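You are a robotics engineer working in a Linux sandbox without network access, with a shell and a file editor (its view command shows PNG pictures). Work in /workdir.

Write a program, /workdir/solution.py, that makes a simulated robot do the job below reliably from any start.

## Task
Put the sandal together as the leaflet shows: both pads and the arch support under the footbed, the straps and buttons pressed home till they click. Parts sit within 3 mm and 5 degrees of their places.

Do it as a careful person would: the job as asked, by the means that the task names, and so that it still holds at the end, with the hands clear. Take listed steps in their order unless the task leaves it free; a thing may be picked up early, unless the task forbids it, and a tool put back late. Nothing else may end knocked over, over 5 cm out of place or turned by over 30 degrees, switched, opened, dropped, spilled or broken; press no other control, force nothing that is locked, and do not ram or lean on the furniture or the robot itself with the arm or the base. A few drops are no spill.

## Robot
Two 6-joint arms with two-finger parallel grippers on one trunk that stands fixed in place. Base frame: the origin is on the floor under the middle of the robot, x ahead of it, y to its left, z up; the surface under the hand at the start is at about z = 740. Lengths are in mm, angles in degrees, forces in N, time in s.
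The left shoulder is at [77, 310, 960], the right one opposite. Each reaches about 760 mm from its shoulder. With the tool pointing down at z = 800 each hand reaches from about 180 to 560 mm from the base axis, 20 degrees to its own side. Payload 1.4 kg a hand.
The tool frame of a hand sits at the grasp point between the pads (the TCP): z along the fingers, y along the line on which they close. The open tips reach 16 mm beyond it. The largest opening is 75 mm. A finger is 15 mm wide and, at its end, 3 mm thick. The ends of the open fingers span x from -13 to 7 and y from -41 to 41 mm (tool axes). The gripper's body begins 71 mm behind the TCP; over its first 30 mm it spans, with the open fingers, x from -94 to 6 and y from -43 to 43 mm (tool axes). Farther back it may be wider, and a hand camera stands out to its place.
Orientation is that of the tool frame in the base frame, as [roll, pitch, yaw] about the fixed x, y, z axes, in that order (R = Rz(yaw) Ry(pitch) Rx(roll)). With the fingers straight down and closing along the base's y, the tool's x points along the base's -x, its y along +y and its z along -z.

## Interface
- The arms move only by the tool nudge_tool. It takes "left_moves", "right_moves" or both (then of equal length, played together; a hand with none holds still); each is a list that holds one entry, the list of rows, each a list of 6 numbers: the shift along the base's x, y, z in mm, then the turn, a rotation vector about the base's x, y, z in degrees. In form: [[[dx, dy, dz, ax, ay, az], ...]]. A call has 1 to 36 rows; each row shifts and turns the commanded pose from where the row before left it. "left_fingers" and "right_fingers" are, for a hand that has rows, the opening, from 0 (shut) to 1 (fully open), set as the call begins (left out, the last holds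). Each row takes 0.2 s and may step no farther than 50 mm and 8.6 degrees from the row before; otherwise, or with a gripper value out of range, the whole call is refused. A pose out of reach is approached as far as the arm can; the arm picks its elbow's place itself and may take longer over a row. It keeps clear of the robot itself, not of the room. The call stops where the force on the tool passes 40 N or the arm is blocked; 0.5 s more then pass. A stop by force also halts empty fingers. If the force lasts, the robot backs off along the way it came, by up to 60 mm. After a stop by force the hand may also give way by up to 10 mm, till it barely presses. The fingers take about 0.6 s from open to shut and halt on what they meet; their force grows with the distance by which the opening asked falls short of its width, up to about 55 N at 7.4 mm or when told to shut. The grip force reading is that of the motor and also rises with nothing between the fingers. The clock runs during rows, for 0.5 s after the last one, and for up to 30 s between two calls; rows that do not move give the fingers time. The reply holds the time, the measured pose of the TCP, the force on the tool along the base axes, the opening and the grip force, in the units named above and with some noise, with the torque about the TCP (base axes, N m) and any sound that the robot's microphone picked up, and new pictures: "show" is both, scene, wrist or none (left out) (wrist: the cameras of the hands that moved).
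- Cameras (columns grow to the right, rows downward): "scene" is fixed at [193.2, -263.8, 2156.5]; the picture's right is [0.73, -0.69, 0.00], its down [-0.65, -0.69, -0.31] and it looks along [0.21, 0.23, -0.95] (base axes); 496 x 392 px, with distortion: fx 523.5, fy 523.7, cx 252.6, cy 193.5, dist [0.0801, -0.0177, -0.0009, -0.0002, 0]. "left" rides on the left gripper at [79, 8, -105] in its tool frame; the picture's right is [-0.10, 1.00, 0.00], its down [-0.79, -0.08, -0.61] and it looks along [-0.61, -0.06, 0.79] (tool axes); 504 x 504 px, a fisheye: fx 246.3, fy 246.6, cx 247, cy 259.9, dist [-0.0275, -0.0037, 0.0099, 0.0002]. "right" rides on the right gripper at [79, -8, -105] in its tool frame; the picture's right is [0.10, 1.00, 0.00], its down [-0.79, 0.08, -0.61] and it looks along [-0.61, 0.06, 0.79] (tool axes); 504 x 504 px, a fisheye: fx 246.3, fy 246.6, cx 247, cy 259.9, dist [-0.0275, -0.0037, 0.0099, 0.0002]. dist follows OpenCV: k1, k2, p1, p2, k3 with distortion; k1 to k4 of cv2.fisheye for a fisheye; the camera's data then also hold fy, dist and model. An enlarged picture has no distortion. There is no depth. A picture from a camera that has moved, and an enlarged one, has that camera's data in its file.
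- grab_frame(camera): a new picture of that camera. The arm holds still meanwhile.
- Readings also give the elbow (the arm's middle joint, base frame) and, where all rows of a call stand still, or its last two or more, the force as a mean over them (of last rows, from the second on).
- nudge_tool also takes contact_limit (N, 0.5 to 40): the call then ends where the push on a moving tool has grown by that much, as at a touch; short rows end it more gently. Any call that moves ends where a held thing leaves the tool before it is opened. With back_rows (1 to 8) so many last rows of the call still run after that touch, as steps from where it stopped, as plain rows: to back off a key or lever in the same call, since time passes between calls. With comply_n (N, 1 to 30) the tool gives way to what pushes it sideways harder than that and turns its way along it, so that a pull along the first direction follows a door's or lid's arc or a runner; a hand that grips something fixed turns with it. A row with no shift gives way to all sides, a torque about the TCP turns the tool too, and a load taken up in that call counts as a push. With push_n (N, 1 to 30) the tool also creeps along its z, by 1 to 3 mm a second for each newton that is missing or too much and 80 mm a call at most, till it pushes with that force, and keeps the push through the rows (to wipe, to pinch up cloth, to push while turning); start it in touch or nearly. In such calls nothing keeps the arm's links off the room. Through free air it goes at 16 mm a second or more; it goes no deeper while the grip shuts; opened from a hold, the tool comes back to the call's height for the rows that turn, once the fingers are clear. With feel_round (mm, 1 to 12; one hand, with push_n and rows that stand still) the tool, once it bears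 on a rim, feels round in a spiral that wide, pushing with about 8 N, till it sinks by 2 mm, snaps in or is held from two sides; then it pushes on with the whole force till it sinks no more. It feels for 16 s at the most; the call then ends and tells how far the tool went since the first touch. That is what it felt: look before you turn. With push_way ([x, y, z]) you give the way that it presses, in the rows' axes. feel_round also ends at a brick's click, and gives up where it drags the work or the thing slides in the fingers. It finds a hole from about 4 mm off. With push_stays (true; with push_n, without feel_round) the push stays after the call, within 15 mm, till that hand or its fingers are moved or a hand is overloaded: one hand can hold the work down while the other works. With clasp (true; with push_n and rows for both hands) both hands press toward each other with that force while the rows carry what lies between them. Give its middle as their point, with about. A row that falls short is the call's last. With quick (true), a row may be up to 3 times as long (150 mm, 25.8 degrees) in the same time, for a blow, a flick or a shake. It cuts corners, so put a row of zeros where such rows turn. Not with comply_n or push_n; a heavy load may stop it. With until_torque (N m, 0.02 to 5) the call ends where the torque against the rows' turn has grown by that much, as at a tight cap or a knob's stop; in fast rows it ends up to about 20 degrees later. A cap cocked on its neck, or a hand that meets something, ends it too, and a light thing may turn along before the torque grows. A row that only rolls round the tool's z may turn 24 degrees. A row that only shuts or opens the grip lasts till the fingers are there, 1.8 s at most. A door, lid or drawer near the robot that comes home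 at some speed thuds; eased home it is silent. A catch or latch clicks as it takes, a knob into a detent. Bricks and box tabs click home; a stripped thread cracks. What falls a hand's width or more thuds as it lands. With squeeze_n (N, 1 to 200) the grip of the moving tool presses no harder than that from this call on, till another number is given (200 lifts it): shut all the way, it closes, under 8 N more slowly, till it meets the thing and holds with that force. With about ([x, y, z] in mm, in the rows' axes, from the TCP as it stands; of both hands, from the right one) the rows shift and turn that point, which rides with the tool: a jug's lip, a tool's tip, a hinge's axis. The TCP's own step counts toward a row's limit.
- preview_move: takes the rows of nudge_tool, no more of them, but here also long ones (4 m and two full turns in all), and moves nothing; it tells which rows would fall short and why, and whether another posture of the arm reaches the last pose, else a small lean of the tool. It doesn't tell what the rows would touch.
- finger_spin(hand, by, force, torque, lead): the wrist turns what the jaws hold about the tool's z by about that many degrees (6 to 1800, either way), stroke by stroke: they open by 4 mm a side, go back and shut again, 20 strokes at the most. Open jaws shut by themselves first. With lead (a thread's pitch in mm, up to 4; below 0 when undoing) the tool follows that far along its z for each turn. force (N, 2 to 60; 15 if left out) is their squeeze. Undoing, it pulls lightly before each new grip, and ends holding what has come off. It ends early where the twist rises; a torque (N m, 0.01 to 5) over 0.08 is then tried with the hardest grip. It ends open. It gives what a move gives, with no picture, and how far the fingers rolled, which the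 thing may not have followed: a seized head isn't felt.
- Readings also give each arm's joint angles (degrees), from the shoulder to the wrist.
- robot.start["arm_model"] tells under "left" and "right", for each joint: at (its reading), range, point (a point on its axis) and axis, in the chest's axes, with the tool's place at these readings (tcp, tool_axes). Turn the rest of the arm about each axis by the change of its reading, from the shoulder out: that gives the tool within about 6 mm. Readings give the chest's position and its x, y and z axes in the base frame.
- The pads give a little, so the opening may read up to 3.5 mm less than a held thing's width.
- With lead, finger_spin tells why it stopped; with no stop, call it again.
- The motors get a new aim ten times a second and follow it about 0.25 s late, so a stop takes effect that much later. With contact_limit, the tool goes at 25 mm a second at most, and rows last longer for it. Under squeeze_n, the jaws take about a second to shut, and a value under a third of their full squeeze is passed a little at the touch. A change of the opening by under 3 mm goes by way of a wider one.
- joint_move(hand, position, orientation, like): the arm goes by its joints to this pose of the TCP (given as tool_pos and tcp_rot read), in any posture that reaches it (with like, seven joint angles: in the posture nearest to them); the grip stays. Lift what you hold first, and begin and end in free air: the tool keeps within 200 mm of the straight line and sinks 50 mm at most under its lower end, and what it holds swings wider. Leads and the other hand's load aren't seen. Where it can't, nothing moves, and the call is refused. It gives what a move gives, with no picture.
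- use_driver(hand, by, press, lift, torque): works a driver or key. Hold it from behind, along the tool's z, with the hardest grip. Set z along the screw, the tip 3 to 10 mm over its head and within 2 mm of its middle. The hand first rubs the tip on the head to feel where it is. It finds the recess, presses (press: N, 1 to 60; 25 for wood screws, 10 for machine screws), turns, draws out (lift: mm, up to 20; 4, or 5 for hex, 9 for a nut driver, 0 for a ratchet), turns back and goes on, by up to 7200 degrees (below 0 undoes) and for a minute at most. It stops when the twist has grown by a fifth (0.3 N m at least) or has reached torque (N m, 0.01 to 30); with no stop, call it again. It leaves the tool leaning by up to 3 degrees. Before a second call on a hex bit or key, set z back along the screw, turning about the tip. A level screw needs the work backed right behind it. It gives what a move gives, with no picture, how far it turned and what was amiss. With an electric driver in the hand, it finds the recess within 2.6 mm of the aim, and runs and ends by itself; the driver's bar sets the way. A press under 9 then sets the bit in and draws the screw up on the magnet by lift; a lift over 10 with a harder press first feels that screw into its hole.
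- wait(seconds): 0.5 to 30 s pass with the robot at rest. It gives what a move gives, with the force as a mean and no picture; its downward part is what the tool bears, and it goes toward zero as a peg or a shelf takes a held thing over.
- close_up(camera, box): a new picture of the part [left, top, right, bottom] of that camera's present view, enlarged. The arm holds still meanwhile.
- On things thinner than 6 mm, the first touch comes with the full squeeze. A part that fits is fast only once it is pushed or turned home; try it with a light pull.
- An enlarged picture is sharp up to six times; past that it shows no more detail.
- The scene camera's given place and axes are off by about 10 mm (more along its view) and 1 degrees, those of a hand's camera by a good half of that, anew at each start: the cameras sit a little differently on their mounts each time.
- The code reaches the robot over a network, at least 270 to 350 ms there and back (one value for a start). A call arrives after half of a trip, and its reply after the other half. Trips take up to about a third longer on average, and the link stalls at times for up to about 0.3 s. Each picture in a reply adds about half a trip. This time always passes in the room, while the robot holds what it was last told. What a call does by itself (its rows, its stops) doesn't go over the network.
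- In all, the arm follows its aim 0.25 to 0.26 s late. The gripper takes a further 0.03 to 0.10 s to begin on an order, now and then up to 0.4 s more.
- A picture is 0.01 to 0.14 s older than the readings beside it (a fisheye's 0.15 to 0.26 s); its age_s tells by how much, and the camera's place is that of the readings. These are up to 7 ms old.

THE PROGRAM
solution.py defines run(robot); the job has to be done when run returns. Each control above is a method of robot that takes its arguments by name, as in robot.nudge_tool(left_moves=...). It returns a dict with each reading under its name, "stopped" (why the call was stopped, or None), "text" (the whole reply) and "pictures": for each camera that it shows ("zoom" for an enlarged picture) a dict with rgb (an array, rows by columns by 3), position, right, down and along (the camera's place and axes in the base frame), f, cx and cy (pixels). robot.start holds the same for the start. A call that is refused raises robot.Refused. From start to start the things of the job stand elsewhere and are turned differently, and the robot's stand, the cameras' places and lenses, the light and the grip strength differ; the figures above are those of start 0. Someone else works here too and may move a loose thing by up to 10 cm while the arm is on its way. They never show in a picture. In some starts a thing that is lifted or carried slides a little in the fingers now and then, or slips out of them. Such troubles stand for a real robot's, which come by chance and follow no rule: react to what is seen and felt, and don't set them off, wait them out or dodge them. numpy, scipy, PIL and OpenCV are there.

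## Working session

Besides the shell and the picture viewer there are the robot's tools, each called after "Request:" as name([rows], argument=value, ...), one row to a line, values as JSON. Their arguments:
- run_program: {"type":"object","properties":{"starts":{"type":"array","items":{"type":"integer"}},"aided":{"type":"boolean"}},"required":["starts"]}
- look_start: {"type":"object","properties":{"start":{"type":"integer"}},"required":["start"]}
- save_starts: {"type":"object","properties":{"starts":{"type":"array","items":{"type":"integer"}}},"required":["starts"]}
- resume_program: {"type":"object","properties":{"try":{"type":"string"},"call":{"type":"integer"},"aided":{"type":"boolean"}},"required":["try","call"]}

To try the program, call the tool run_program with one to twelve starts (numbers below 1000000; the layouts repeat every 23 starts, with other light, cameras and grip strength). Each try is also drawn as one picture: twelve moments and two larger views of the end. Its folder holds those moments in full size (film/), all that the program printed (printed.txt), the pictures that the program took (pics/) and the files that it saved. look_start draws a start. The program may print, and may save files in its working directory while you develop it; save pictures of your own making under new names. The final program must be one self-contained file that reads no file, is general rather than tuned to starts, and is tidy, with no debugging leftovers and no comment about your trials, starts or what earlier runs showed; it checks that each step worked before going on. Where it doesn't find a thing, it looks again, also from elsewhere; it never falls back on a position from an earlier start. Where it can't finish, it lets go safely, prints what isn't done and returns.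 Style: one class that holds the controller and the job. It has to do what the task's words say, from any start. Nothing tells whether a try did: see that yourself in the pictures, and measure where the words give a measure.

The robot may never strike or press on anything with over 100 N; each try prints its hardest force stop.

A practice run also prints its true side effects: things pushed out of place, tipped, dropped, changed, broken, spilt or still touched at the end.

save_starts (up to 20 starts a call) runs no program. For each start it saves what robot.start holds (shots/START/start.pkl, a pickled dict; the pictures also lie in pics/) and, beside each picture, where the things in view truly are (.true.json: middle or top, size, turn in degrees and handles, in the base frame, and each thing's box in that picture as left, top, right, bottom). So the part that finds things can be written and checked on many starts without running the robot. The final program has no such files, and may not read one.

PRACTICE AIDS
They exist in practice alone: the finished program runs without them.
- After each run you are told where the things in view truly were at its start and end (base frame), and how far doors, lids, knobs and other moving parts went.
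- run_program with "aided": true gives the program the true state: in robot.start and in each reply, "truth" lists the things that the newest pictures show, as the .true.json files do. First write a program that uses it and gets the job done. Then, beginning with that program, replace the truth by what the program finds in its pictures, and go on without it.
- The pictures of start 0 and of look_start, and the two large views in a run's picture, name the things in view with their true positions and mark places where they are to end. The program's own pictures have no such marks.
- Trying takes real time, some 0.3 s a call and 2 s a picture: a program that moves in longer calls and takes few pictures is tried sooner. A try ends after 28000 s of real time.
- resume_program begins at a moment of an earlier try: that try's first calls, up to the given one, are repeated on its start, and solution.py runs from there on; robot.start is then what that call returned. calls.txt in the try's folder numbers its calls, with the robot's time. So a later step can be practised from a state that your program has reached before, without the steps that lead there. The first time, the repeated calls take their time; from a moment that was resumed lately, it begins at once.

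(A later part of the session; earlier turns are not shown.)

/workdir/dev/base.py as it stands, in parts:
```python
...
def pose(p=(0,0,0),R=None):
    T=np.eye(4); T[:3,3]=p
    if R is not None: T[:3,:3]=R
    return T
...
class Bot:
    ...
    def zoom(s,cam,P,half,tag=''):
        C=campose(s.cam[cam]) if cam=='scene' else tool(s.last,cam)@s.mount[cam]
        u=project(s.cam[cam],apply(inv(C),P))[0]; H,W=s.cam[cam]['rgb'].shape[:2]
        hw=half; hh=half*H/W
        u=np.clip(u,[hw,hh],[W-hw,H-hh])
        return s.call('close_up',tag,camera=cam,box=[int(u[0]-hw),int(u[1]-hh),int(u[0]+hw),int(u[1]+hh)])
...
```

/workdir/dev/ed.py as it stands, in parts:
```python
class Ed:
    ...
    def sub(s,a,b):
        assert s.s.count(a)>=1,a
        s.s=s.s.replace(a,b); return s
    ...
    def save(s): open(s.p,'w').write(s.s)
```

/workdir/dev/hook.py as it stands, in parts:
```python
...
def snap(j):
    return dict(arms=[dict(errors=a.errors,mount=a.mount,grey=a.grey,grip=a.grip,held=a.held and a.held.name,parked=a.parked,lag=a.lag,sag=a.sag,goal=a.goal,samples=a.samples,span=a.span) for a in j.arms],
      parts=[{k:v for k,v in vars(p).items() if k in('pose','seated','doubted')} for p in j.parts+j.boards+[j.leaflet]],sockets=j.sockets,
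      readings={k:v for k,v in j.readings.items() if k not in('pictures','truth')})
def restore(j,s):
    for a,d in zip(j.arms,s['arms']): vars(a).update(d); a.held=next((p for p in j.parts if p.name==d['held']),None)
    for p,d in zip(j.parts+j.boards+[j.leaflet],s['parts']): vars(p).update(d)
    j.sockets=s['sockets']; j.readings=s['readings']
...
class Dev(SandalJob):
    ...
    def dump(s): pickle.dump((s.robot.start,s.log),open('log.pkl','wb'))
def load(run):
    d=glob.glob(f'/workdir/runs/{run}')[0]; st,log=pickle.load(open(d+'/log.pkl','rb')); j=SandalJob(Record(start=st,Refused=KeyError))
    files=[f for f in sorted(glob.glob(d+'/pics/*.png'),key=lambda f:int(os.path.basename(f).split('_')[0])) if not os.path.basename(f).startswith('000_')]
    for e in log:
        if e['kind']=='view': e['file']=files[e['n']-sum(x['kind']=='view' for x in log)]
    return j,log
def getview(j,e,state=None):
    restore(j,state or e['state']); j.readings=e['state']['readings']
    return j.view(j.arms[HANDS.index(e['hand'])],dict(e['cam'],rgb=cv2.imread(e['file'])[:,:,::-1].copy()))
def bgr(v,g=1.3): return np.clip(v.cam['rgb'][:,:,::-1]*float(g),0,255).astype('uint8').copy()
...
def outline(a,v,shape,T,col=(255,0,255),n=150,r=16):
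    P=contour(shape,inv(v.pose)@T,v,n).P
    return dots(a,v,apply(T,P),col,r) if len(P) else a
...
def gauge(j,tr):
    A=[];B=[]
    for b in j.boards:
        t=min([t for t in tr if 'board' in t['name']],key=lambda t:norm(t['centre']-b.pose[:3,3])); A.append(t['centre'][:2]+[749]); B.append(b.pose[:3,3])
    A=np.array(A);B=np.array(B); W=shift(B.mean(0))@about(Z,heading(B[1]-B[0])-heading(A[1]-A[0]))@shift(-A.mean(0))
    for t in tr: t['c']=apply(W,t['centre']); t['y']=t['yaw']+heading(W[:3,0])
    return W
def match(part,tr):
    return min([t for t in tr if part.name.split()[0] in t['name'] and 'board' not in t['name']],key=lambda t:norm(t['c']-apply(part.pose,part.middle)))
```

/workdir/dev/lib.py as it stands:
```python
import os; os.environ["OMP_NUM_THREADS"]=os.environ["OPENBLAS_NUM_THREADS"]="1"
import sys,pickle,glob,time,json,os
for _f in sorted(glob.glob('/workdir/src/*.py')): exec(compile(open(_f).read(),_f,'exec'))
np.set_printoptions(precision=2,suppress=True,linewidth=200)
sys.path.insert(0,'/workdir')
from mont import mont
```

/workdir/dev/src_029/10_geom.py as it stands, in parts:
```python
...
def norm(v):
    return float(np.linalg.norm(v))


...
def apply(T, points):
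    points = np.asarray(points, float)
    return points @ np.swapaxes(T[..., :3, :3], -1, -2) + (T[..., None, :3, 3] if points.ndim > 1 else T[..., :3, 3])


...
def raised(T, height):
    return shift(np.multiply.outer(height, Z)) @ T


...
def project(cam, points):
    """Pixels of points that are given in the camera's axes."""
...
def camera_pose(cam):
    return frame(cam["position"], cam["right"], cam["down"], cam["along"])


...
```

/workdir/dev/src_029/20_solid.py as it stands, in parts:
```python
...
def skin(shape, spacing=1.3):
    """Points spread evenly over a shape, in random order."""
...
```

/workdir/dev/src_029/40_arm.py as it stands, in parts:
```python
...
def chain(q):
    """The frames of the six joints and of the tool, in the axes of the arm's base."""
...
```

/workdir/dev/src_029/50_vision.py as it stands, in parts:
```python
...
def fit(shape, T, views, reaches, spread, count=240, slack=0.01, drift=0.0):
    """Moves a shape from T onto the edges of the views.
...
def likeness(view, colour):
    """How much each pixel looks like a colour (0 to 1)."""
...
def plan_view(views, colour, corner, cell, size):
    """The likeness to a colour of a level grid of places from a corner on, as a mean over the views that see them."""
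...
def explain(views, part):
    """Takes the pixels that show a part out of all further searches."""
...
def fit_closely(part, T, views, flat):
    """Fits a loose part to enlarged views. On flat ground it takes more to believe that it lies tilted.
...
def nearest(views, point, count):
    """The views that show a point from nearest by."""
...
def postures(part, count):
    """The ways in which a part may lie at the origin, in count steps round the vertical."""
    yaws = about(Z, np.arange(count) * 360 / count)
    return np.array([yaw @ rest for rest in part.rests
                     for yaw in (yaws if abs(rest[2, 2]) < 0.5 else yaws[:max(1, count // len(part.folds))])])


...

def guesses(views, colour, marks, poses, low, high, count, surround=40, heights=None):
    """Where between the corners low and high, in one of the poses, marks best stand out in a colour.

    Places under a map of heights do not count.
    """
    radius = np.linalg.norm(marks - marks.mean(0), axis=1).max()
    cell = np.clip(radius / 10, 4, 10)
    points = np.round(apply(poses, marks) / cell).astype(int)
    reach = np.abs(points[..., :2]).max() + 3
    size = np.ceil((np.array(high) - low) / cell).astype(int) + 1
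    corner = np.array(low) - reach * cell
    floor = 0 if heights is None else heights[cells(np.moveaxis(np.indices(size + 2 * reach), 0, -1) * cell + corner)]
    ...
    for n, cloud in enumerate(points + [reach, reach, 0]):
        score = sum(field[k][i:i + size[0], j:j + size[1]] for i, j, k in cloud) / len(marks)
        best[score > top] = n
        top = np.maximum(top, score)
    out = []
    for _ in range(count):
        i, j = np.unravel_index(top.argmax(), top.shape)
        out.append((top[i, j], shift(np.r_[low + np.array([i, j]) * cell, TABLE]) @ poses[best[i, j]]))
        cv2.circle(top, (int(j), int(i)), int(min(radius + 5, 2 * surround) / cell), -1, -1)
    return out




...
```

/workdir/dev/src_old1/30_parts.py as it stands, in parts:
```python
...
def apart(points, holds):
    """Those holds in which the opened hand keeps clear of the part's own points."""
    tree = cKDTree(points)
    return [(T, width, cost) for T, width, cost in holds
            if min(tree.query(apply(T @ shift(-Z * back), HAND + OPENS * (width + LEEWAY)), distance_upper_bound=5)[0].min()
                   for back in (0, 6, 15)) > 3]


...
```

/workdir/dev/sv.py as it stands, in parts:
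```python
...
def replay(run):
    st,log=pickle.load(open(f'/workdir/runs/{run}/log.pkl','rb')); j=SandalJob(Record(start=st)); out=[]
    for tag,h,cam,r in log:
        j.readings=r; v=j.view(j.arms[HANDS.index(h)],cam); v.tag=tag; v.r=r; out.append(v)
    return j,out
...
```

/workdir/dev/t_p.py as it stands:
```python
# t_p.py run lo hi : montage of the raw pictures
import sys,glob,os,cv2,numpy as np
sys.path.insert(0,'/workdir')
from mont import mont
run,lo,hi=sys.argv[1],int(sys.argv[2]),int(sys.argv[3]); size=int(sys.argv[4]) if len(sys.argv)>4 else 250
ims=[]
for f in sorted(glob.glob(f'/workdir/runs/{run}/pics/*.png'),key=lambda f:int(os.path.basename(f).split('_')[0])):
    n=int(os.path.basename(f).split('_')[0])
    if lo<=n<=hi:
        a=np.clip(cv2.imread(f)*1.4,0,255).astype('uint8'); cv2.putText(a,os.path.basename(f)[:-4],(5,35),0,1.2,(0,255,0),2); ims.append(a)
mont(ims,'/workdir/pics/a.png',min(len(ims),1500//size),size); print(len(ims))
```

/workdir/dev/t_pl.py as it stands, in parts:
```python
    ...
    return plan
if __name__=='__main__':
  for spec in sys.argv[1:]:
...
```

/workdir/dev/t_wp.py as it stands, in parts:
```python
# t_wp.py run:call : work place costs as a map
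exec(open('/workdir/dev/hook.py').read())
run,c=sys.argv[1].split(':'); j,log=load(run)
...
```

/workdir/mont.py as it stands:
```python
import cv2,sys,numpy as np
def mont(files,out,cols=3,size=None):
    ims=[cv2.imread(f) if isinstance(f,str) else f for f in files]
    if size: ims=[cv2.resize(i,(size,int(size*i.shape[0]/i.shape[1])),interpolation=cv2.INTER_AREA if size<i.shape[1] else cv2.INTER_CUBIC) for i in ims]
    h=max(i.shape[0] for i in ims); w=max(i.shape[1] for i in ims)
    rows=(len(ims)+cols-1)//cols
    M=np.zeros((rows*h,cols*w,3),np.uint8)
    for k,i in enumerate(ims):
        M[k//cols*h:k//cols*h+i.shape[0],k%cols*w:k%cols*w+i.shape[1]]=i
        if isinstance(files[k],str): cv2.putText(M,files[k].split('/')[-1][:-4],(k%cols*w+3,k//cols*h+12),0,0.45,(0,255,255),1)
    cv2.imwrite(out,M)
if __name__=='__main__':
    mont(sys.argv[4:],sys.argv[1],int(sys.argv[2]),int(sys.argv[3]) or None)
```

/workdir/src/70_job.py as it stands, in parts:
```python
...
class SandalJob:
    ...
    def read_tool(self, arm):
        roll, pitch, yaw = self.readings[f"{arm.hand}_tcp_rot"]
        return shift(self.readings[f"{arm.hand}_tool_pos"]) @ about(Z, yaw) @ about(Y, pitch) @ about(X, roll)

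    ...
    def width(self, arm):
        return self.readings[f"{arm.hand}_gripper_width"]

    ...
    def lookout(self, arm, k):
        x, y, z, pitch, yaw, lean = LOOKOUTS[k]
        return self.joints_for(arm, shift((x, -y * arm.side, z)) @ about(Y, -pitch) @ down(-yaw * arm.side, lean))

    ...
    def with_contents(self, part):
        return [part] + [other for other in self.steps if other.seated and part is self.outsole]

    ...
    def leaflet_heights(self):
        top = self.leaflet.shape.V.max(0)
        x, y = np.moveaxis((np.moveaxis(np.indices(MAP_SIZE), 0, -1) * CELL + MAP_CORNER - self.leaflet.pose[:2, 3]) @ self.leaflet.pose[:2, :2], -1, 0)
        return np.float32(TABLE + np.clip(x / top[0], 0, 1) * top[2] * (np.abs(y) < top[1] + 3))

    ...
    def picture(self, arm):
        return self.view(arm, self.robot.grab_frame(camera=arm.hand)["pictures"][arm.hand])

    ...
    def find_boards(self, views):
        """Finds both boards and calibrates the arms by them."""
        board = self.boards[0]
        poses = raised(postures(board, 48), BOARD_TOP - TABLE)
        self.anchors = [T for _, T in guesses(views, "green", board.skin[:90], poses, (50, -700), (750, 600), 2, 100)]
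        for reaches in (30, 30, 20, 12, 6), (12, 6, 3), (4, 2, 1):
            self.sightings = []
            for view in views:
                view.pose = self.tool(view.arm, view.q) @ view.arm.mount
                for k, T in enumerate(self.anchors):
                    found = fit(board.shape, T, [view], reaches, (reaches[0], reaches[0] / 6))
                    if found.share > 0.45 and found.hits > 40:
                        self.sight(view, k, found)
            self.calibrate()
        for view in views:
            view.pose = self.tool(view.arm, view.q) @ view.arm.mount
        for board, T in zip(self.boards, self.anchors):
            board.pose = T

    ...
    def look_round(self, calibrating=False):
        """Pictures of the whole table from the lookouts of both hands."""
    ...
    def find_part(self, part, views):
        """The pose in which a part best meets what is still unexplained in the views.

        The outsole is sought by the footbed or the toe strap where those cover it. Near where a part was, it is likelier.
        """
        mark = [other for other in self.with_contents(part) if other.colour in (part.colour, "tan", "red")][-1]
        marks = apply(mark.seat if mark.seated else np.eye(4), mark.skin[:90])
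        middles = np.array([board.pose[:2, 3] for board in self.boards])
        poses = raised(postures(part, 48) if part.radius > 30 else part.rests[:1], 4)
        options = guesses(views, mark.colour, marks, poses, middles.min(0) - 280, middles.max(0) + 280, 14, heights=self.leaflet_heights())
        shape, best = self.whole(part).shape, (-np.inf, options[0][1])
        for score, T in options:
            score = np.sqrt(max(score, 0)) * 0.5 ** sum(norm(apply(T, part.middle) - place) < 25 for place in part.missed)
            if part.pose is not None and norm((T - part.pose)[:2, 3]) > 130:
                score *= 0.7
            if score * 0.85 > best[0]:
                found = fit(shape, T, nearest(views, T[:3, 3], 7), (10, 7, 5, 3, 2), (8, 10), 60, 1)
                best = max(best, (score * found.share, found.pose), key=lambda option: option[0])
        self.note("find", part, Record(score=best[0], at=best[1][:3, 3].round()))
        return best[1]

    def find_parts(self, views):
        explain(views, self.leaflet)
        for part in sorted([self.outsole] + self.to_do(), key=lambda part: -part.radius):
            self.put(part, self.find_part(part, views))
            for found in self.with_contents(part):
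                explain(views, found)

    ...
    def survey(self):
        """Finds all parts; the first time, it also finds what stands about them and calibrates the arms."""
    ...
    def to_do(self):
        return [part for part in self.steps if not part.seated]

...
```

```bash
cd /workdir; python - <<'E'
import glob,os
calls=[l.split() for l in open('/workdir/runs/030_start303/calls.txt')]
pc=[c for c in calls if c[3] in('grab_frame','close_up')]
fs=[f for f in sorted(glob.glob('/workdir/runs/030_start303/pics/*.png'),key=lambda f:int(os.path.basename(f).split('_')[0])) if not os.path.basename(f).startswith('000')]
print(len(pc),len(fs))
print([(c[0],os.path.basename(f)[:-4]) for c,f in zip(pc,fs) if 245<int(c[0])<366 and c[3]=='close_up'])
E
python dev/t_p.py 030_start303 284 307 370
```

```text
249 249
[('247', '284_zoom'), ('249', '286_zoom'), ('251', '289_zoom'), ('253', '291_zoom'), ('256', '294_zoom'), ('262', '300_zoom'), ('264', '303_zoom'), ('268', '307_zoom'), ('308', '350_zoom'), ('310', '352_zoom'), ('312', '354_zoom'), ('314', '356_zoom'), ('317', '359_zoom'), ('319', '362_zoom'), ('356', '401_zoom'), ('358', '403_zoom'), ('360', '405_zoom'), ('362', '407_zoom'), ('365', '410_zoom')]
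8
```

View /workdir/pics/a.png

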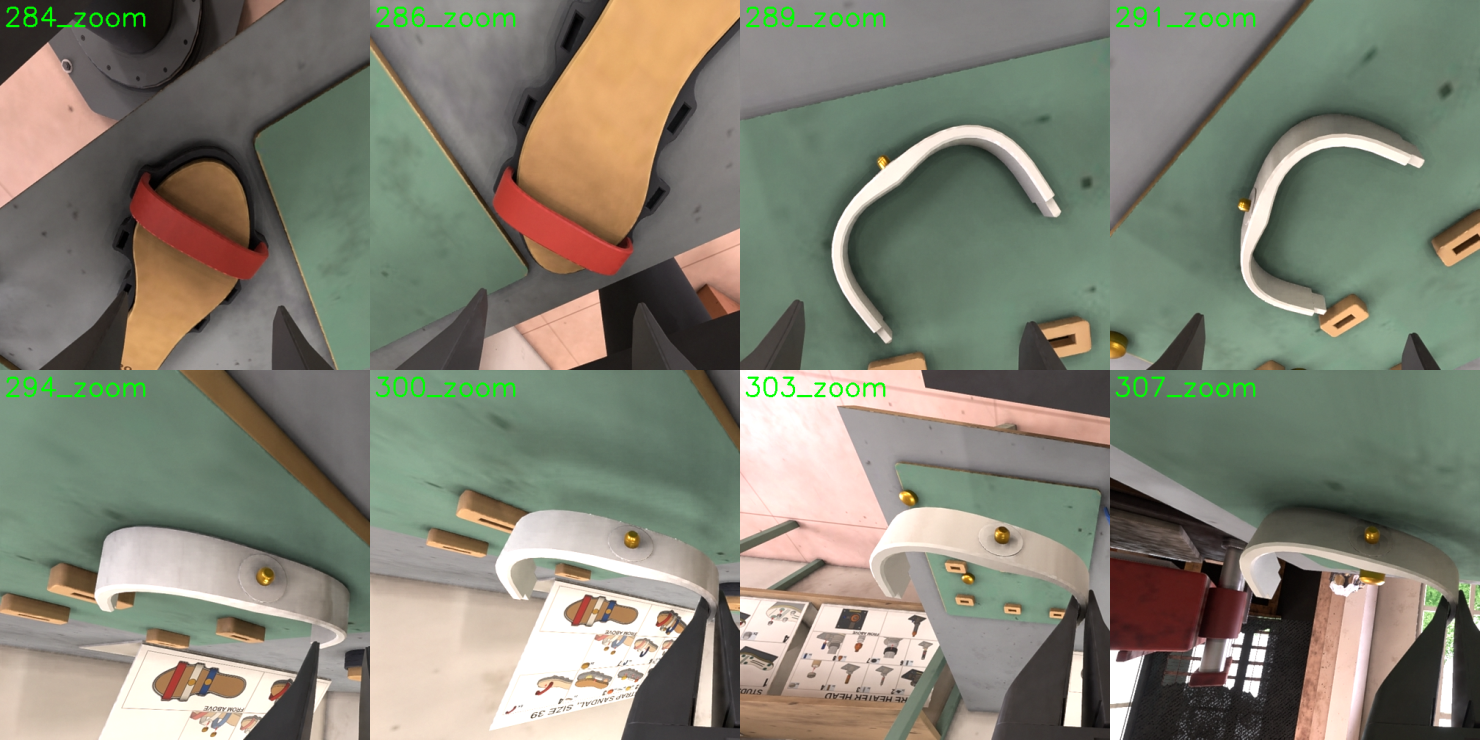

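```bash
cd /workdir; python - <<'E'
import glob,os,cv2,numpy as np,sys
sys.path.insert(0,'/workdir')
from mont import mont
fs=[f for f in sorted(glob.glob('/workdir/runs/030_start303/pics/*zoom.png'),key=lambda f:int(os.path.basename(f).split('_')[0])) if int(os.path.basename(f).split('_')[0])>345]
ims=[]
for k in range(0,len(fs)):
    a=np.clip(cv2.imread(fs[k])*1.4,0,255).astype('uint8'); cv2.putText(a,os.path.basename(fs[k])[:-4],(5,35),0,1.2,(0,255,0),2); ims.append(a)
print(len(ims))
ims=[a for k,a in enumerate(ims) if k%6>=4][:12]
mont(ims,'/workdir/pics/a.png',6,250)
E
```

```text
42
```

View /workdir/pics/a.png

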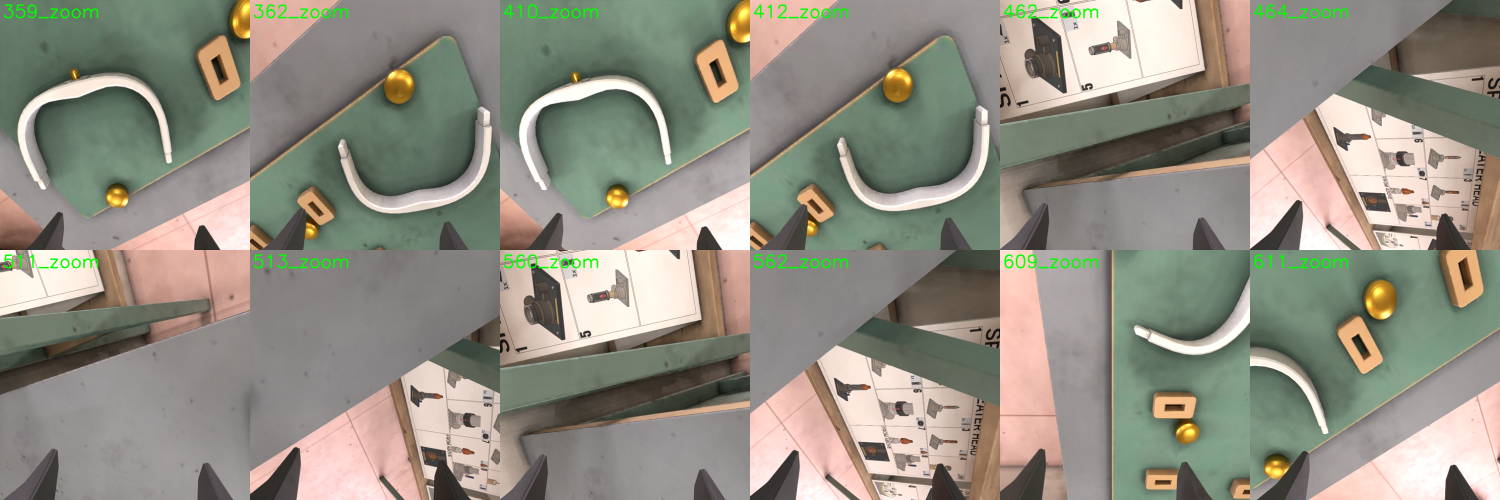

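```bash
cd /workdir; cat src/20_solid.py | sed -n 60,180p; cat runs/030_start303/pics/359_zoom.json; echo; cat runs/030_start303/pics/348_right.json 2>/dev/null || ls runs/030_start303/pics | grep -E '^34'
```

```text
    shape = joined(lofts)
    shape.tint = np.tile(np.float32(tint), (len(shape.edges), 1))
    return shape


def placed(T, shape):
    R = T[:3, :3].T
    return Record(**{**vars(shape), "V": apply(T, shape.V), "normals": shape.normals @ R, "into": shape.into @ R})


def triangles(shape, T):
    return apply(T, shape.V)[shape.triangles]


def prism(outline, levels, **options):
    """A loft of a counter-clockwise outline, drawn in by inset at each (z, inset) of levels."""
    ahead = unit(np.roll(outline, -1, 0) - outline)
    both = ahead + np.roll(ahead, 1, 0)
    inward = both[:, ::-1] * [-1, 1] / (both * ahead).sum(1, keepdims=True)
    return loft([np.c_[outline + inward * inset, np.full(len(outline), z)] for z, inset in levels], **options)


def circle(radius, centre=(0, 0), n=32):
    a = np.arange(n) * 2 * np.pi / n
    return np.c_[np.cos(a), np.sin(a)] * radius + centre


def oblong(length, width, radius=0.0, centre=(0, 0)):
    corners = np.array([(1, 1), (-1, 1), (-1, -1), (1, -1)]) * (np.array([length, width]) / 2 - radius)
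    a = np.radians(np.arange(4)[:, None] * 90 + np.linspace(0, 90, 6 if radius else 1))
    return (corners[:, None] + radius * np.stack([np.cos(a), np.sin(a)], -1)).reshape(-1, 2) + centre


def smooth(points, pieces):
    """A closed spline through points."""
    points = np.vstack([points, points[:1]])
    s = np.r_[0, np.cumsum(np.linalg.norm(np.diff(points, axis=0), axis=1) ** 0.5)]
    at = np.interp(np.arange((len(s) - 1) * pieces) / pieces, np.arange(len(s)), s)
    return CubicSpline(s, points, bc_type="periodic")(at)


def skin(shape, spacing=1.3):
    """Points spread evenly over a shape, in random order."""
    chance = np.random.default_rng(0)
    corners = shape.V[shape.triangles]
    area = np.linalg.norm(np.cross(corners[:, 1] - corners[:, 0], corners[:, 2] - corners[:, 0]), axis=1) / 2
    picked = chance.choice(len(area), min(int(area.sum() / spacing ** 2), 30000), p=area / area.sum())
    return np.einsum("nk,nkj->nj", chance.dirichlet([1, 1, 1], len(picked)), corners[picked])


def hidden(points, faces, margin=0.8):
    """Which points lie behind one of the triangles; all is given in a camera's axes."""
    out = np.zeros(len(points), bool)
    faces = faces[(faces[..., 2] > 5).all(1)]
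    flat = faces[..., :2] / faces[..., 2:]
    p = points[:, :2] / np.maximum(points[:, 2:], 1)
    low, high = flat.min(1), flat.max(1)
    i, j = np.nonzero((p[:, :1] >= low[:, 0]) & (p[:, :1] <= high[:, 0]) & (p[:, 1:] >= low[:, 1]) & (p[:, 1:] <= high[:, 1]))
    d = flat[j] - p[i, None]
    w = d[:, [1, 2, 0], 0] * d[:, [2, 0, 1], 1] - d[:, [1, 2, 0], 1] * d[:, [2, 0, 1], 0]
    w = w / (w.sum(1, keepdims=True) + 1e-15)
    nearness = (w / faces[j, :, 2]).sum(1)
    out[i[(w > 0).all(1) & (nearness * (points[i, 2] - margin) > 1)]] = True
    return out


def contour(shape, T, view, count=260, reach=1.0):
    """Points on the visible edges of a shape whose pose is T in the axes of the view's camera."""
    a, b = shape.V[shape.edges[:, 0]], shape.V[shape.edges[:, 1]]
    front = (shape.normals * (inv(T)[:3, 3] - a)[:, None]).sum(-1) > 0
    e = np.flatnonzero(((front[:, 0] != front[:, 1]) | ((shape.crease < reach) & front.all(1))) & (shape.sign != 0))
    size = np.array(view.cam["rgb"].shape[1::-1])
    ends = [np.clip(project(view.cam, apply(T, p[e])), 0, size) for p in (a, b)]
    run = np.r_[0, np.cumsum(np.linalg.norm(ends[0] - ends[1], axis=1))]
    s = np.arange(0.7, run[-1], max(1.5, run[-1] / count))
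    k = np.searchsorted(run, s) - 1
    t, e = ((s - run[k]) / (run[k + 1] - run[k]))[:, None], e[k]
    P = a[e] + t * (b[e] - a[e])
    seen = apply(T, P)
    u = project(view.cam, seen)
    along = unit(project(view.cam, apply(T, P + 0.1 * unit(b[e] - a[e]))) - u)
    inside = project(view.cam, apply(T, P + 0.1 * shape.into[e, 1 - front[e, 0]])) - u
    n = along[:, ::-1] * [1, -1]
    n *= -np.sign((n * inside).sum(1, keepdims=True))
    keep = (u > 3).all(1) & (u < size - 4).all(1) & (seen[:, 2] > 10)
    if keep.any():
        beside = rays(view.cam, u + n * view.cam["f"] * 0.25 / np.maximum(seen[:, 2:], 10))
        keep &= ~hidden(beside * np.linalg.norm(seen, axis=1, keepdims=True), triangles(shape, T))
        for other in view.blockers:
            keep &= ~hidden(seen, other, 0.3)
        if view.mask is not None:
            col, row = np.clip(u, 0, size - 1).astype(int).T
            keep &= view.mask[row, col] == 0
    return Record(P=P[keep], u=u[keep], n=n[keep], sign=shape.sign[e][keep], tint=shape.tint[e][keep])


def find_edges(view, outline, reach):
    """How far out along each normal the picture has the edge, and how clear that is (0 to 1)."""
    s = np.arange(-reach - 3, reach + 3.1, 0.5)
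    along = outline.n[:, ::-1] * [1, -1]
    line = outline.u[:, None] + outline.n[:, None] * s[:, None]
    rgb = np.mean([sample(view.rgb, line + along[:, None] * d) for d in (-1, 0, 1)], 0)
    change = np.log((rgb[:, 4:-8] + 6) / (rgb[:, 8:-4] + 6))
    fall, sign = (change * outline.tint[:, None]).sum(-1), outline.sign[:, None]
    fall = np.where(sign == 2, np.abs(change.mean(-1)), fall * sign)
    fall = np.minimum(fall, 0.35 + 0.3 * fall)
    best = np.argmax(fall * (1 - 0.6 * (s[6:-6] / (reach + 0.5)) ** 2), 1)
    rows = np.arange(len(best))[:, None]
    near = rgb[rows, best[:, None] + np.arange(13)]
    mix = (near * (near[:, 1:4].mean(1) - near[:, 9:12].mean(1))[:, None]).sum(-1)
    slope = np.maximum(mix[:, 2:-4] - mix[:, 4:-2], 0)
    slope = np.maximum(slope - 0.4 * slope.max(1, keepdims=True), 1e-9)
    offset = s[best + 6] + (slope * np.arange(-1.5, 1.6, 0.5)).sum(1) / slope.sum(1)
    return offset, np.clip((fall[rows[:, 0], best] - 0.03) / 0.15, 0, 1)


def make_view(cam, pose, blockers=(), mask=None):
    """A picture with its camera's pose, and what hides things in it (triangles or a mask)."""
    return Record(cam=cam, pose=pose, rgb=cam["rgb"], blockers=list(blockers), mask=mask)


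{"position": [355.2, -463.6, 957.0], "right": [0.8442, -0.5354, 0.0244], "down": [-0.4277, -0.6457, 0.6326], "along": [-0.3229, -0.5446, -0.774], "f": 508.6, "cx": 268.9, "cy": 475.8, "age_s": 0.208}
341_right.json
341_right.png
343_right.json
343_right.png
345_right.json
345_right.png
347_right.json
347_right.png
```

```bash
cd /workdir; cat > dev/replay.py <<'E'
# offline replay of the pictures of a run without a log
exec(open('/workdir/dev/hook.py').read())
class Replay(SandalJob):
    def __init__(s,run):
        d=glob.glob(f'/workdir/runs/{run}')[0]; n=d.split('start')[-1]
        logs=glob.glob(f'/workdir/runs/*start{n}/log.pkl')
        st=pickle.load(open(logs[0],'rb'))[0] if logs else pickle.load(open(f'/workdir/shots/{n}/start.pkl','rb'))
        super().__init__(Record(start=st,Refused=KeyError,grab_frame=s.next_pic,close_up=s.next_pic))
        s.readings=dict(st); s.nominal={a.hand:inv(s.read_tool(a))@camera_pose(st['pictures'][a.hand]) for a in s.arms}
        s.files=[f for f in sorted(glob.glob(d+'/pics/*.png'),key=lambda f:int(os.path.basename(f).split('_')[0])) if not os.path.basename(f).startswith('000_')]
        s.k=0
    def seek(s,n): s.k=[int(os.path.basename(f).split('_')[0]) for f in s.files].index(n)
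    def cam(s):
        c={k:(np.array(v) if isinstance(v,list) else v) for k,v in json.load(open(s.files[s.k][:-3]+'json')).items()}; c['rgb']=cv2.imread(s.files[s.k])[:,:,::-1].copy(); return c
    def set_arm(s,arm,width=None):
        T=camera_pose(s.cam())@inv(s.nominal[arm.hand])
        s.readings[arm.hand+'_tool_pos']=T[:3,3]; s.readings[arm.hand+'_tcp_rot']=Rotation.from_matrix(T[:3,:3]).as_euler('xyz',degrees=True)
        if width is not None: s.readings[arm.hand+'_gripper_width']=width
    def travel(s,arm,goal,opening=None):
        for o in s.arms:
            if o is not arm:
                T=o.base@chain(s.lookout(o,0))[6]; s.readings[o.hand+'_tool_pos']=T[:3,3]; s.readings[o.hand+'_tcp_rot']=Rotation.from_matrix(T[:3,:3]).as_euler('xyz',degrees=True)
        s.set_arm(arm,opening)
    def next_pic(s,camera,box=None):
        c=s.cam(); s.k+=1; return {'pictures':{camera:c,'zoom':c}}
    def get(s,n,hand=1,width=75):
        s.seek(n); arm=s.arms[hand]; s.travel(arm,None,width); return s.picture(arm)
    def note(s,kind,part,f=None):
        if kind=='find': print(part.name,'%.2f'%f.score,f.at)
E
cat > /tmp/a.py <<'E'
exec(open('/workdir/dev/replay.py').read())
j=Replay('030_start303'); j.survey()
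pickle.dump(snap(j),open('/tmp/s303.pkl','wb'))
for p in j.steps[:5]: p.seated=True
j.seek(314); j.survey()
m=j.steps[5]; print(m.pose)
views=[j.get(359),j.get(362)]
f=fit_closely(m,m.pose,views,True); print(f.share,f.pose)
ims=[outline(bgr(v),v,m.shape,m.pose,r=25) for v in views]+[outline(bgr(v),v,m.shape,f.pose,r=25) for v in views]
mont(ims,'/workdir/pics/a.png',4,380)
E
python /tmp/a.py
```

```text
outsole 0.45 [ 463. -168.  741.]
footbed 0.48 [505. 223. 748.]
middle strap 0.45 [ 338. -368.  760.]
instep strap 0.69 [ 256. -228.  740.]
toe strap 0.66 [ 514. -500.  744.]
arch support 0.62 [315. 103. 762.]
ball pad 0.54 [398. 343. 747.]
heel pad 0.60 [430.  -6. 741.]
button of the middle strap 0.45 [ 416. -493.  749.]
button of the instep strap 0.40 [ 283. -546.  748.]
outsole 0.38 [326. -63. 741.]
middle strap 0.17 [ 283. -512.  755.]
instep strap 0.61 [ 256. -229.  739.]
button of the middle strap 0.49 [ 416. -494.  748.]
button of the instep strap 0.39 [ 283. -547.  747.]
[[   0.09    0.14    0.99  283.49]
 [   0.07    0.99   -0.15 -512.4 ]
 [  -0.99    0.08    0.08  754.92]
 [   0.      0.      0.      1.  ]]
0.26862678766500825 [[   0.      0.29    0.96  288.76]
 [  -0.      0.96   -0.29 -506.81]
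 [  -1.     -0.      0.    749.47]
 [   0.      0.      0.      1.  ]]
```

View /workdir/pics/a.png

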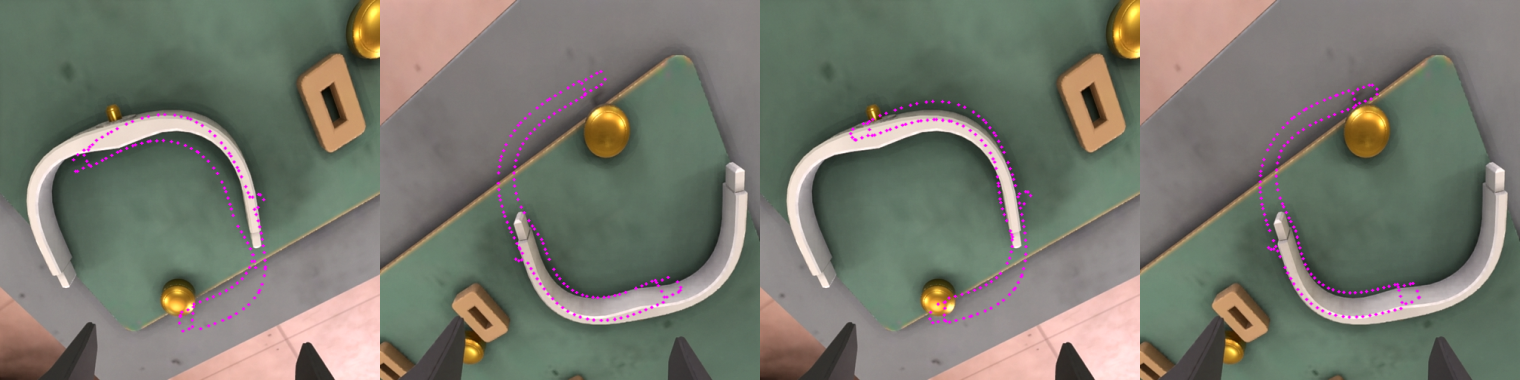

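```bash
cd /workdir; cat > /tmp/a.py <<'E'
exec(open('/workdir/dev/replay.py').read())
j=Replay('030_start303'); j.survey()
for p in j.steps[:5]: p.seated=True
j.seek(314); views=j.look_round()
ims=[]
for z in (749,760,771):
    a=plan_view(views,'white',[150,-700,z],1.0,(400,400)); ims.append(cv2.cvtColor(np.uint8(a*255),8))
vs=nearest(views,np.array([309,-485,760.]),5)
for v in vs:
    u=project(v.cam,apply(inv(v.pose),np.array([[309,-485,760.]])))[0].astype(int); x0,y0=np.clip(u-70,0,364)
    ims.append(cv2.resize(bgr(v)[y0:y0+140,x0:x0+140],(400,400))); ims.append(cv2.resize(cv2.cvtColor(np.uint8(likeness(v,'white')*255*(1-.5*v.mask)),8)[y0:y0+140,x0:x0+140],(400,400)))
print([a.grey for a in j.arms])
mont(ims,'/workdir/pics/a.png',5,300)
E
python /tmp/a.py | tail -1
```

```text
[array([102., 102., 103.]), array([97., 95., 94.])]
```

View /workdir/pics/a.png

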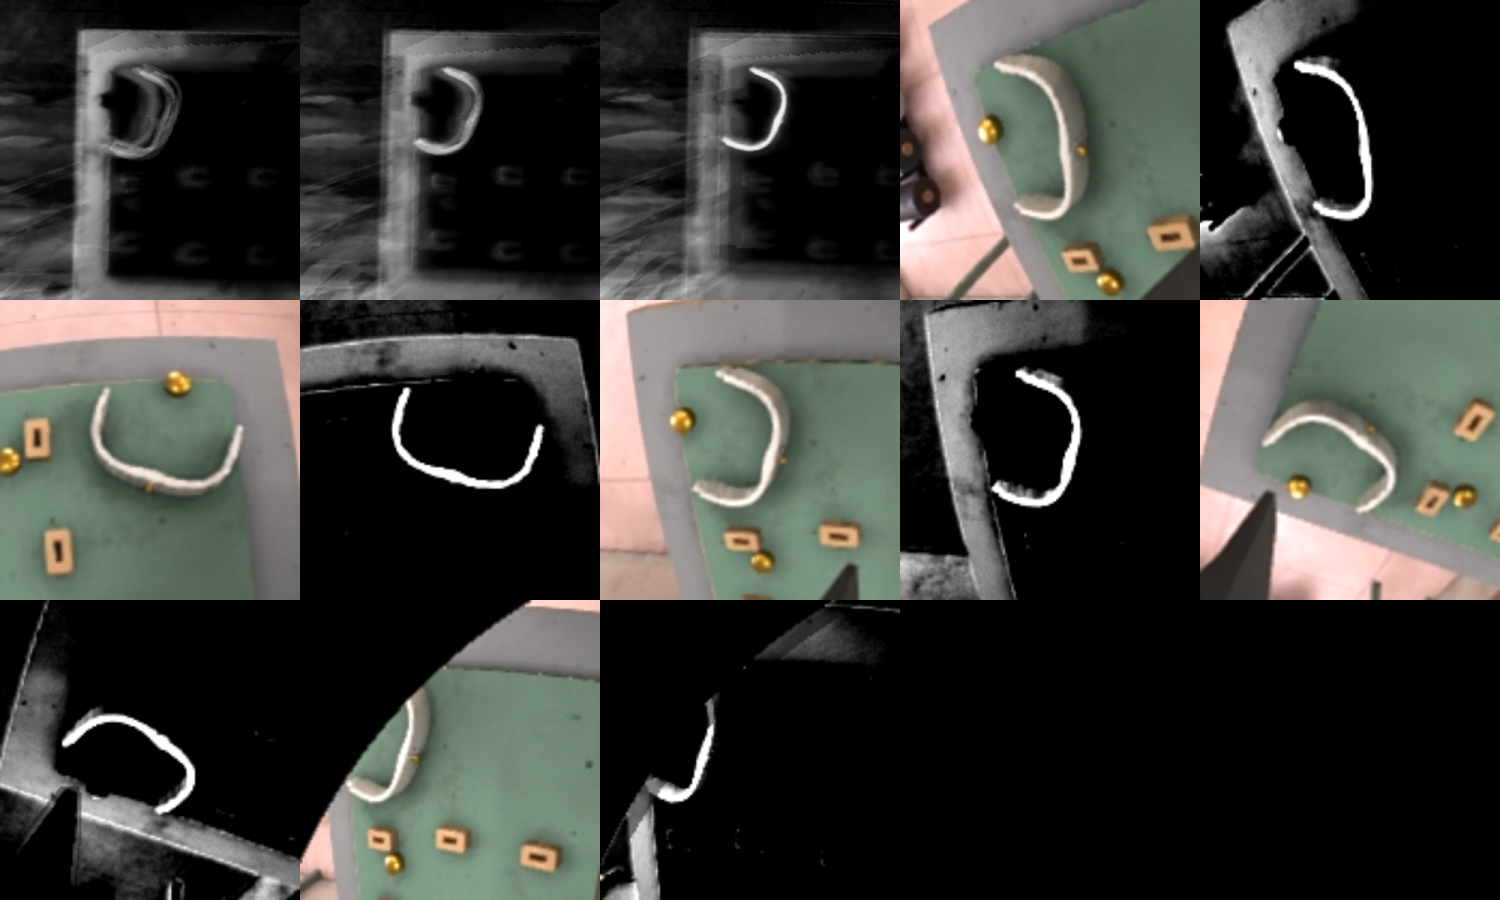

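```bash
cd /workdir; ls dev | tr '\n' ' '; echo; ls runs/*/log.pkl | wc -l; cat runs/0{24,28,29,31}_*/notes.txt | grep ' find ' | awk '{split($4,a,"="); s=a[2]; n[$2]++; if (s<0.35) low[$2]=low[$2] " " s} END {for (k in n) print k, n[k], low[k]}' | cut -c1-300; cat dev/t_surv.py 2>/dev/null | head -40
```

```text
__pycache__ base.py build.py built.py built_030.py chart.py ed.py ex.py fing.pkl hook.py lib.py m_fing.py m_kin.py m_kin2.py m_kin3.py m_kin4.py m_kin5.py m_out.py m_strap.py n.sh outlines.txt params.pkl replay.py shapes.py sol_main.py src_024 src_028 src_029 src_old1 sv.py t1.py t_aim.py t_am.py t_bh.py t_bp.py t_bq.py t_bs.py t_btn.py t_c.py t_cal.py t_chk.py t_chk2.py t_col.py t_dz.py t_end.py t_feas.py t_find.py t_fit.py t_fr.py t_fr2.py t_fr3.py t_fr4.py t_g.py t_hand.py t_insp.py t_l0.py t_lay.py t_like.py t_loc.py t_los.py t_map.py t_mis.py t_mt.py t_mt2.py t_mv.py t_oor.py t_p.py t_pk.py t_pl.py t_pm.py t_pre.py t_prep.py t_pull.py t_rs.py t_seat.py t_self.py t_sur.py t_sv.py t_tr.py t_v.py t_work.py t_wp.py t_wr.py t_x.py x_arg.txt x_feel.py x_pull.py 
97
outs 144  0.34 0.11 0.08 0.06 0.33 0.17 0.34
inst 116 
ball 86 
bins 144  0.33 0.34 0.28
bmid 140 
foot 106 
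arch 85 
midd 114  0.31 0.33 0.32 0.20
heel 55  0.22
toe 113  0.04 0.06 0.05 0.04
```

```bash
cd /workdir; cat dev/t_find.py | head -30; grep -H ' find ' runs/0{24,28,29,31}_*/notes.txt | awk '{split($4,a,"="); if (a[2]<0.3) print}' | cut -c1-100; python - <<'E'
import pickle
st,log=pickle.load(open('/workdir/runs/031_start303/log.pkl','rb')) if False else (None,None)
E
```

```text
exec(open('/workdir/dev/sv.py').read())
for s in map(int,sys.argv[1:]):
    j,V,tr=prepared(f'011_start{s}'); t0=time.time(); o=str(s)
    for v in V: v.unexplained=np.float32(1)
    B=np.array([b.pose[:2,3] for b in j.boards]); B=B[np.argsort(B[:,1])]; facing=heading(B[1]-B[0])-90
    mid=B.mean(0)+about(Z,facing)[:2,0]*200; low,high=B.min(0)-280,B.max(0)+280
    part=make_leaflet()
    up=np.linspace(0,1,8)[:,None]*[70,0,137]
    marks=np.vstack([np.linspace((5,-200,6),(5,200,6),40),up+(5,200,6),up+(5,-200,6)])
    G=guesses(V,'white',marks,about(Z,facing+np.arange(-30,31,3.)),mid-250,mid+250,1)
    part.pose=fit(part.shape,G[0][1],V,(20,12,6,4),(30,30,5,.3,1,10),80).pose; explain(V,part); lf=part
    def allowed(P):
        x,y,z=np.moveaxis(apply(inv(lf.pose),P.reshape(-1,3)).reshape(P.shape),-1,0); return (np.abs(y)>215)|(x<z*.5-3)
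    for part in sorted([j.outsole]+j.steps,key=lambda p:-p.radius):
        G=guesses(V,part.colour,part.skin[:90],raised(postures(part,48 if part.radius>30 else 1),4),low,high,2,allowed)
        T=[t for t in tr if part.name.split()[0] in t['name'] and 'board' not in t['name']]
        R=[]
        for sc,P in G:
            W=sorted(V,key=lambda v:norm(v.pose[:3,3]-P[:3,3]))
            f=fit(part.shape,P,W,(10,7,5,3,2),(8,12),60); f.sc=sc; R.append(f)
        f=max(R,key=lambda f:f.share*f.sc); part.pose=f.pose; explain(V,part); c=apply(f.pose,part.middle); t=min(T,key=lambda t:norm(t['c']-c))
        o+='\n  %-7s d%3d tilt %3d/%3d '%(part.name[:7],norm(t['c']-c),angle(f.pose[:3,2],Z),t['tilt'])+' '.join('%.2f/%.2f'%(f.sc,f.share) for f in R) if norm(t['c']-c)>6 or abs(angle(f.pose[:3,2],Z)-t['tilt'])>5 or f.share<.6 or R[1].sc>.6*R[0].sc else ''
    print(o,'%.1f'%(time.time()-t0))
runs/024_start219/notes.txt:#559 midd find  score=0.20 at=[284. -22. 756.]
runs/028_start230/notes.txt:#212 outs find  score=0.11 at=[465.  -6. 743.]
runs/028_start230/notes.txt:#265 outs find  score=0.08 at=[444. -95. 744.]
runs/028_start230/notes.txt:#304 outs find  score=0.06 at=[447.  -7. 742.]
runs/028_start232/notes.txt:#500 toe  find  score=0.04 at=[ 694. -265.  799.]
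runs/028_start232/notes.txt:#547 toe  find  score=0.06 at=[ 738. -310.  739.]
runs/028_start232/notes.txt:#594 toe  find  score=0.05 at=[ 688. -355.  796.]
runs/028_start232/notes.txt:#641 toe  find  score=0.04 at=[691. -44. 798.]
runs/028_start234/notes.txt:#112 heel find  score=0.22 at=[429.  -3. 751.]
runs/028_start242/notes.txt:#150 outs find  score=0.17 at=[561. -11. 744.]
runs/031_start310/notes.txt:#40 bins find  score=0.28 at=[ 600. -629.  745.]
```

```bash
cd /workdir; cat > dev/t_bench.py <<'E'
# t_bench.py globs : re-run find_part for chosen colours on all logged surveys, against truth
exec(open('/workdir/dev/hook.py').read())
def surveys(run):
    j,log=load(run); tr={}; prev=None
    for i,e in enumerate(log):
        if e['kind']=='call':
            T=e['reply'].get('truth') or []
            for t in T:
                if 'button' not in t['name']: tr[t['name']]=t
        if e['kind']=='survey':
            V=[x for x in log[:i] if x['kind']=='view' and 'look_round' in x['by'] and x['cam'].get('model')=='fisheye'][-16:]
            views=[getview(j,x,e['state']) for x in V]
            restore(j,e['state']); old={p.name:p.pose for p in j.parts}
            before=V[0]['state']['parts']
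            for p,d in zip(j.parts,before): p.pose=d['pose']
            yield j,e,views,dict(tr),old
def evaluate(run,names):
    for j,e,views,tr,old in surveys(run):
        tl=list(tr.values())
        try: gauge(j,tl)
        except Exception: continue
        explain(views,j.leaflet)
        for part in sorted([j.outsole]+j.to_do(),key=lambda p:-p.radius):
            if any(n in part.name for n in names) and 'button' not in part.name:
                rec={}; j.note=lambda k,p,f: rec.update(vars(f)); t0=time.time()
                T=j.find_part(part,views); j.put(part,T)
                try: t=match(part,tl)
                except ValueError: continue
                yield run,e['call'],part.name,norm(apply(T,part.middle)-t['c']),norm(apply(old[part.name],part.middle)-t['c']),rec['score'],time.time()-t0
            else: j.put(part,old[part.name])
            for f in j.with_contents(part): explain(views,f)
if __name__=='__main__':
    names=sys.argv[1].split(','); R=[]
    for g in sys.argv[2:]:
        for d in sorted(glob.glob(f'/workdir/runs/{g}/log.pkl')):
            for r in evaluate(d.split('/')[-2],names):
                R.append(r)
                if r[3]>12 or r[4]>12 or r[5]<0.36: print('%s #%d %s d %.0f was %.0f score %.2f %.1fs'%r,flush=True)
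    for n in sorted({r[2] for r in R}):
        S=np.array([r[3:] for r in R if r[2]==n]); print(n,len(S),'bad',(S[:,0]>12).sum(),'score',np.percentile(S[:,2],[5,25,50]),'time %.1f'%S[:,3].mean())
E
(timeout 550 python dev/t_bench.py middle,arch '029*' '031*' > o1.txt 2>&1 &) ; timeout 550 python dev/t_bench.py middle,arch '028*' '024*' > o2.txt 2>&1; sleep 20; cat o1.txt o2.txt
```

```text
029_start263 #40 middle strap d 40 was 40 score 0.53 0.9s
029_start263 #40 arch support d 73 was 73 score 0.55 1.2s
029_start263 #244 middle strap d 40 was 40 score 0.53 0.9s
029_start263 #329 middle strap d 40 was 40 score 0.53 0.9s
031_start309 #40 middle strap d 47 was 47 score 0.46 0.9s
031_start309 #40 arch support d 87 was 87 score 0.43 1.3s
031_start309 #207 middle strap d 47 was 47 score 0.45 1.1s
arch support 22 bad 2 score [0.43 0.53 0.58] time 1.0
middle strap 35 bad 5 score [0.42 0.45 0.55] time 0.9
028_start240 #40 middle strap d 29 was 29 score 0.47 0.9s
028_start240 #40 arch support d 27 was 27 score 0.46 1.2s
024_start216 #40 middle strap d 6 was 6 score 0.31 2.2s
024_start216 #103 middle strap d 7 was 7 score 0.33 0.8s
024_start216 #267 middle strap d 5 was 5 score 0.32 1.2s
024_start217 #40 middle strap d 40 was 40 score 0.51 0.9s
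024_start217 #40 arch support d 74 was 74 score 0.46 1.1s
024_start217 #114 middle strap d 40 was 40 score 0.51 0.9s
024_start217 #114 arch support d 74 was 74 score 0.49 1.2s
024_start217 #157 middle strap d 40 was 40 score 0.51 1.0s
024_start217 #157 arch support d 74 was 74 score 0.49 1.2s
024_start217 #200 middle strap d 40 was 40 score 0.50 1.1s
024_start217 #200 arch support d 74 was 74 score 0.50 1.3s
024_start217 #243 middle strap d 39 was 39 score 0.52 0.7s
024_start217 #243 arch support d 74 was 74 score 0.48 0.9s
024_start217 #286 middle strap d 40 was 40 score 0.51 1.0s
024_start217 #286 arch support d 74 was 74 score 0.51 1.1s
024_start217 #329 middle strap d 40 was 40 score 0.55 0.9s
024_start217 #329 arch support d 74 was 74 score 0.49 1.0s
024_start217 #372 middle strap d 40 was 40 score 0.51 0.9s
024_start217 #372 arch support d 75 was 75 score 0.50 1.1s
024_start219 #559 middle strap d 5 was 5 score 0.20 1.3s
```

```bash
cd /workdir; cat > /tmp/e.py <<'E'
exec(open('/workdir/dev/ed.py').read())
e=Ed('src/50_vision.py')
e.sub('def guesses(views, colour, marks, poses, low, high, count, surround=40, heights=None):','def guesses(views, colour, marks, poses, low, high, count, apart=200, surround=40, heights=None):')
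e.sub('''    Places under a map of heights do not count.''','''    Gives count guesses that lie so far apart. Places under a map of heights do not count.''')
e.sub('int(min(radius + 5, 2 * surround) / cell)','int(apart / cell)')
e.save()
e=Ed('src/70_job.py')
e.sub('(750, 600), 2, 100)','(750, 600), 2, surround=100)')
e.sub('''        options = guesses(views, mark.colour, marks, poses, middles.min(0) - 280, middles.max(0) + 280, 14, heights=self.leaflet_heights())''',
'''        options = guesses(views, mark.colour, marks, poses, middles.min(0) - 280, middles.max(0) + 280, 30, 10 + part.radius / 5,
                          heights=self.leaflet_heights())''')
e.save()
e=Ed('dev/t_bench.py')
e.sub('''        try: gauge(j,tl)
        except Exception: continue''','''        if sum('board' in t['name'] for t in tl)==2: gauge(j,tl)
        else:
            for t in tl: t['c']=np.array(t['centre'])''')
e.sub('r[3]>12 or r[4]>12 or r[5]<0.36','abs(r[3]-r[4])>4 or r[5]<0.36')
e.save()
E
python /tmp/e.py; cat > /tmp/a.py <<'E'
exec(open('/workdir/dev/replay.py').read())
j=Replay('030_start303'); j.survey()
for p in j.steps[:5]: p.seated=True
j.seek(314); views=j.look_round(); j.find_parts(views)
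m=j.steps[5]
for v in views: v.unexplained=1-v.mask
explain(views,j.leaflet)
middles = np.array([board.pose[:2, 3] for board in j.boards])
for sq in (1,2):
  for v in views: v.likeness={}; v.likeness={'white':likeness(v,'white')**sq}
  for sc,T in guesses(views,'white',m.skin[:90],raised(postures(m,48),4),middles.min(0)-280,middles.max(0)+280,8,23,heights=j.leaflet_heights()):
    f=fit(m.shape,T,nearest(views,T[:3,3],7),(10,7,5,3,2),(8,10),60,1); print(sq,'%.2f'%sc**.5,'%.2f'%f.share,fmt(apply(T,m.middle),0),fmt(T[:3,2],2))
E
python /tmp/a.py | tail -21
```

```text
outsole 0.38 [326. -63. 741.]
middle strap 0.28 [ 288. -522.  761.]
instep strap 0.61 [ 256. -229.  739.]
button of the middle strap 0.49 [ 416. -494.  748.]
button of the instep strap 0.38 [ 283. -547.  747.]
1 0.52 0.46 [320 -523 755] [0.99 -0.13 0.00]
1 0.52 0.28 [679 -643 780] [0.00 0.00 1.00]
1 0.49 0.17 [267 -550 755] [-0.71 -0.71 0.00]
1 0.48 0.33 [314 -543 755] [0.71 -0.71 0.00]
1 0.47 0.21 [659 -629 780] [0.00 0.00 1.00]
1 0.47 0.13 [241 -543 755] [-0.71 -0.71 0.00]
1 0.46 0.85 [301 -497 755] [0.26 0.97 0.00]
1 0.46 0.21 [294 -550 755] [0.26 -0.97 0.00]
2 0.53 0.28 [679 -643 780] [0.00 0.00 1.00]
2 0.50 0.46 [320 -523 755] [0.99 -0.13 0.00]
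2 0.49 0.24 [646 -643 755] [0.13 0.99 0.00]
2 0.48 0.25 [666 -662 755] [0.97 0.26 0.00]
2 0.47 0.16 [639 -623 780] [0.00 0.00 1.00]
2 0.46 0.85 [301 -497 755] [0.26 0.97 0.00]
2 0.45 0.16 [613 -623 780] [0.00 0.00 1.00]
2 0.45 0.16 [613 -589 780] [0.00 0.00 1.00]
```

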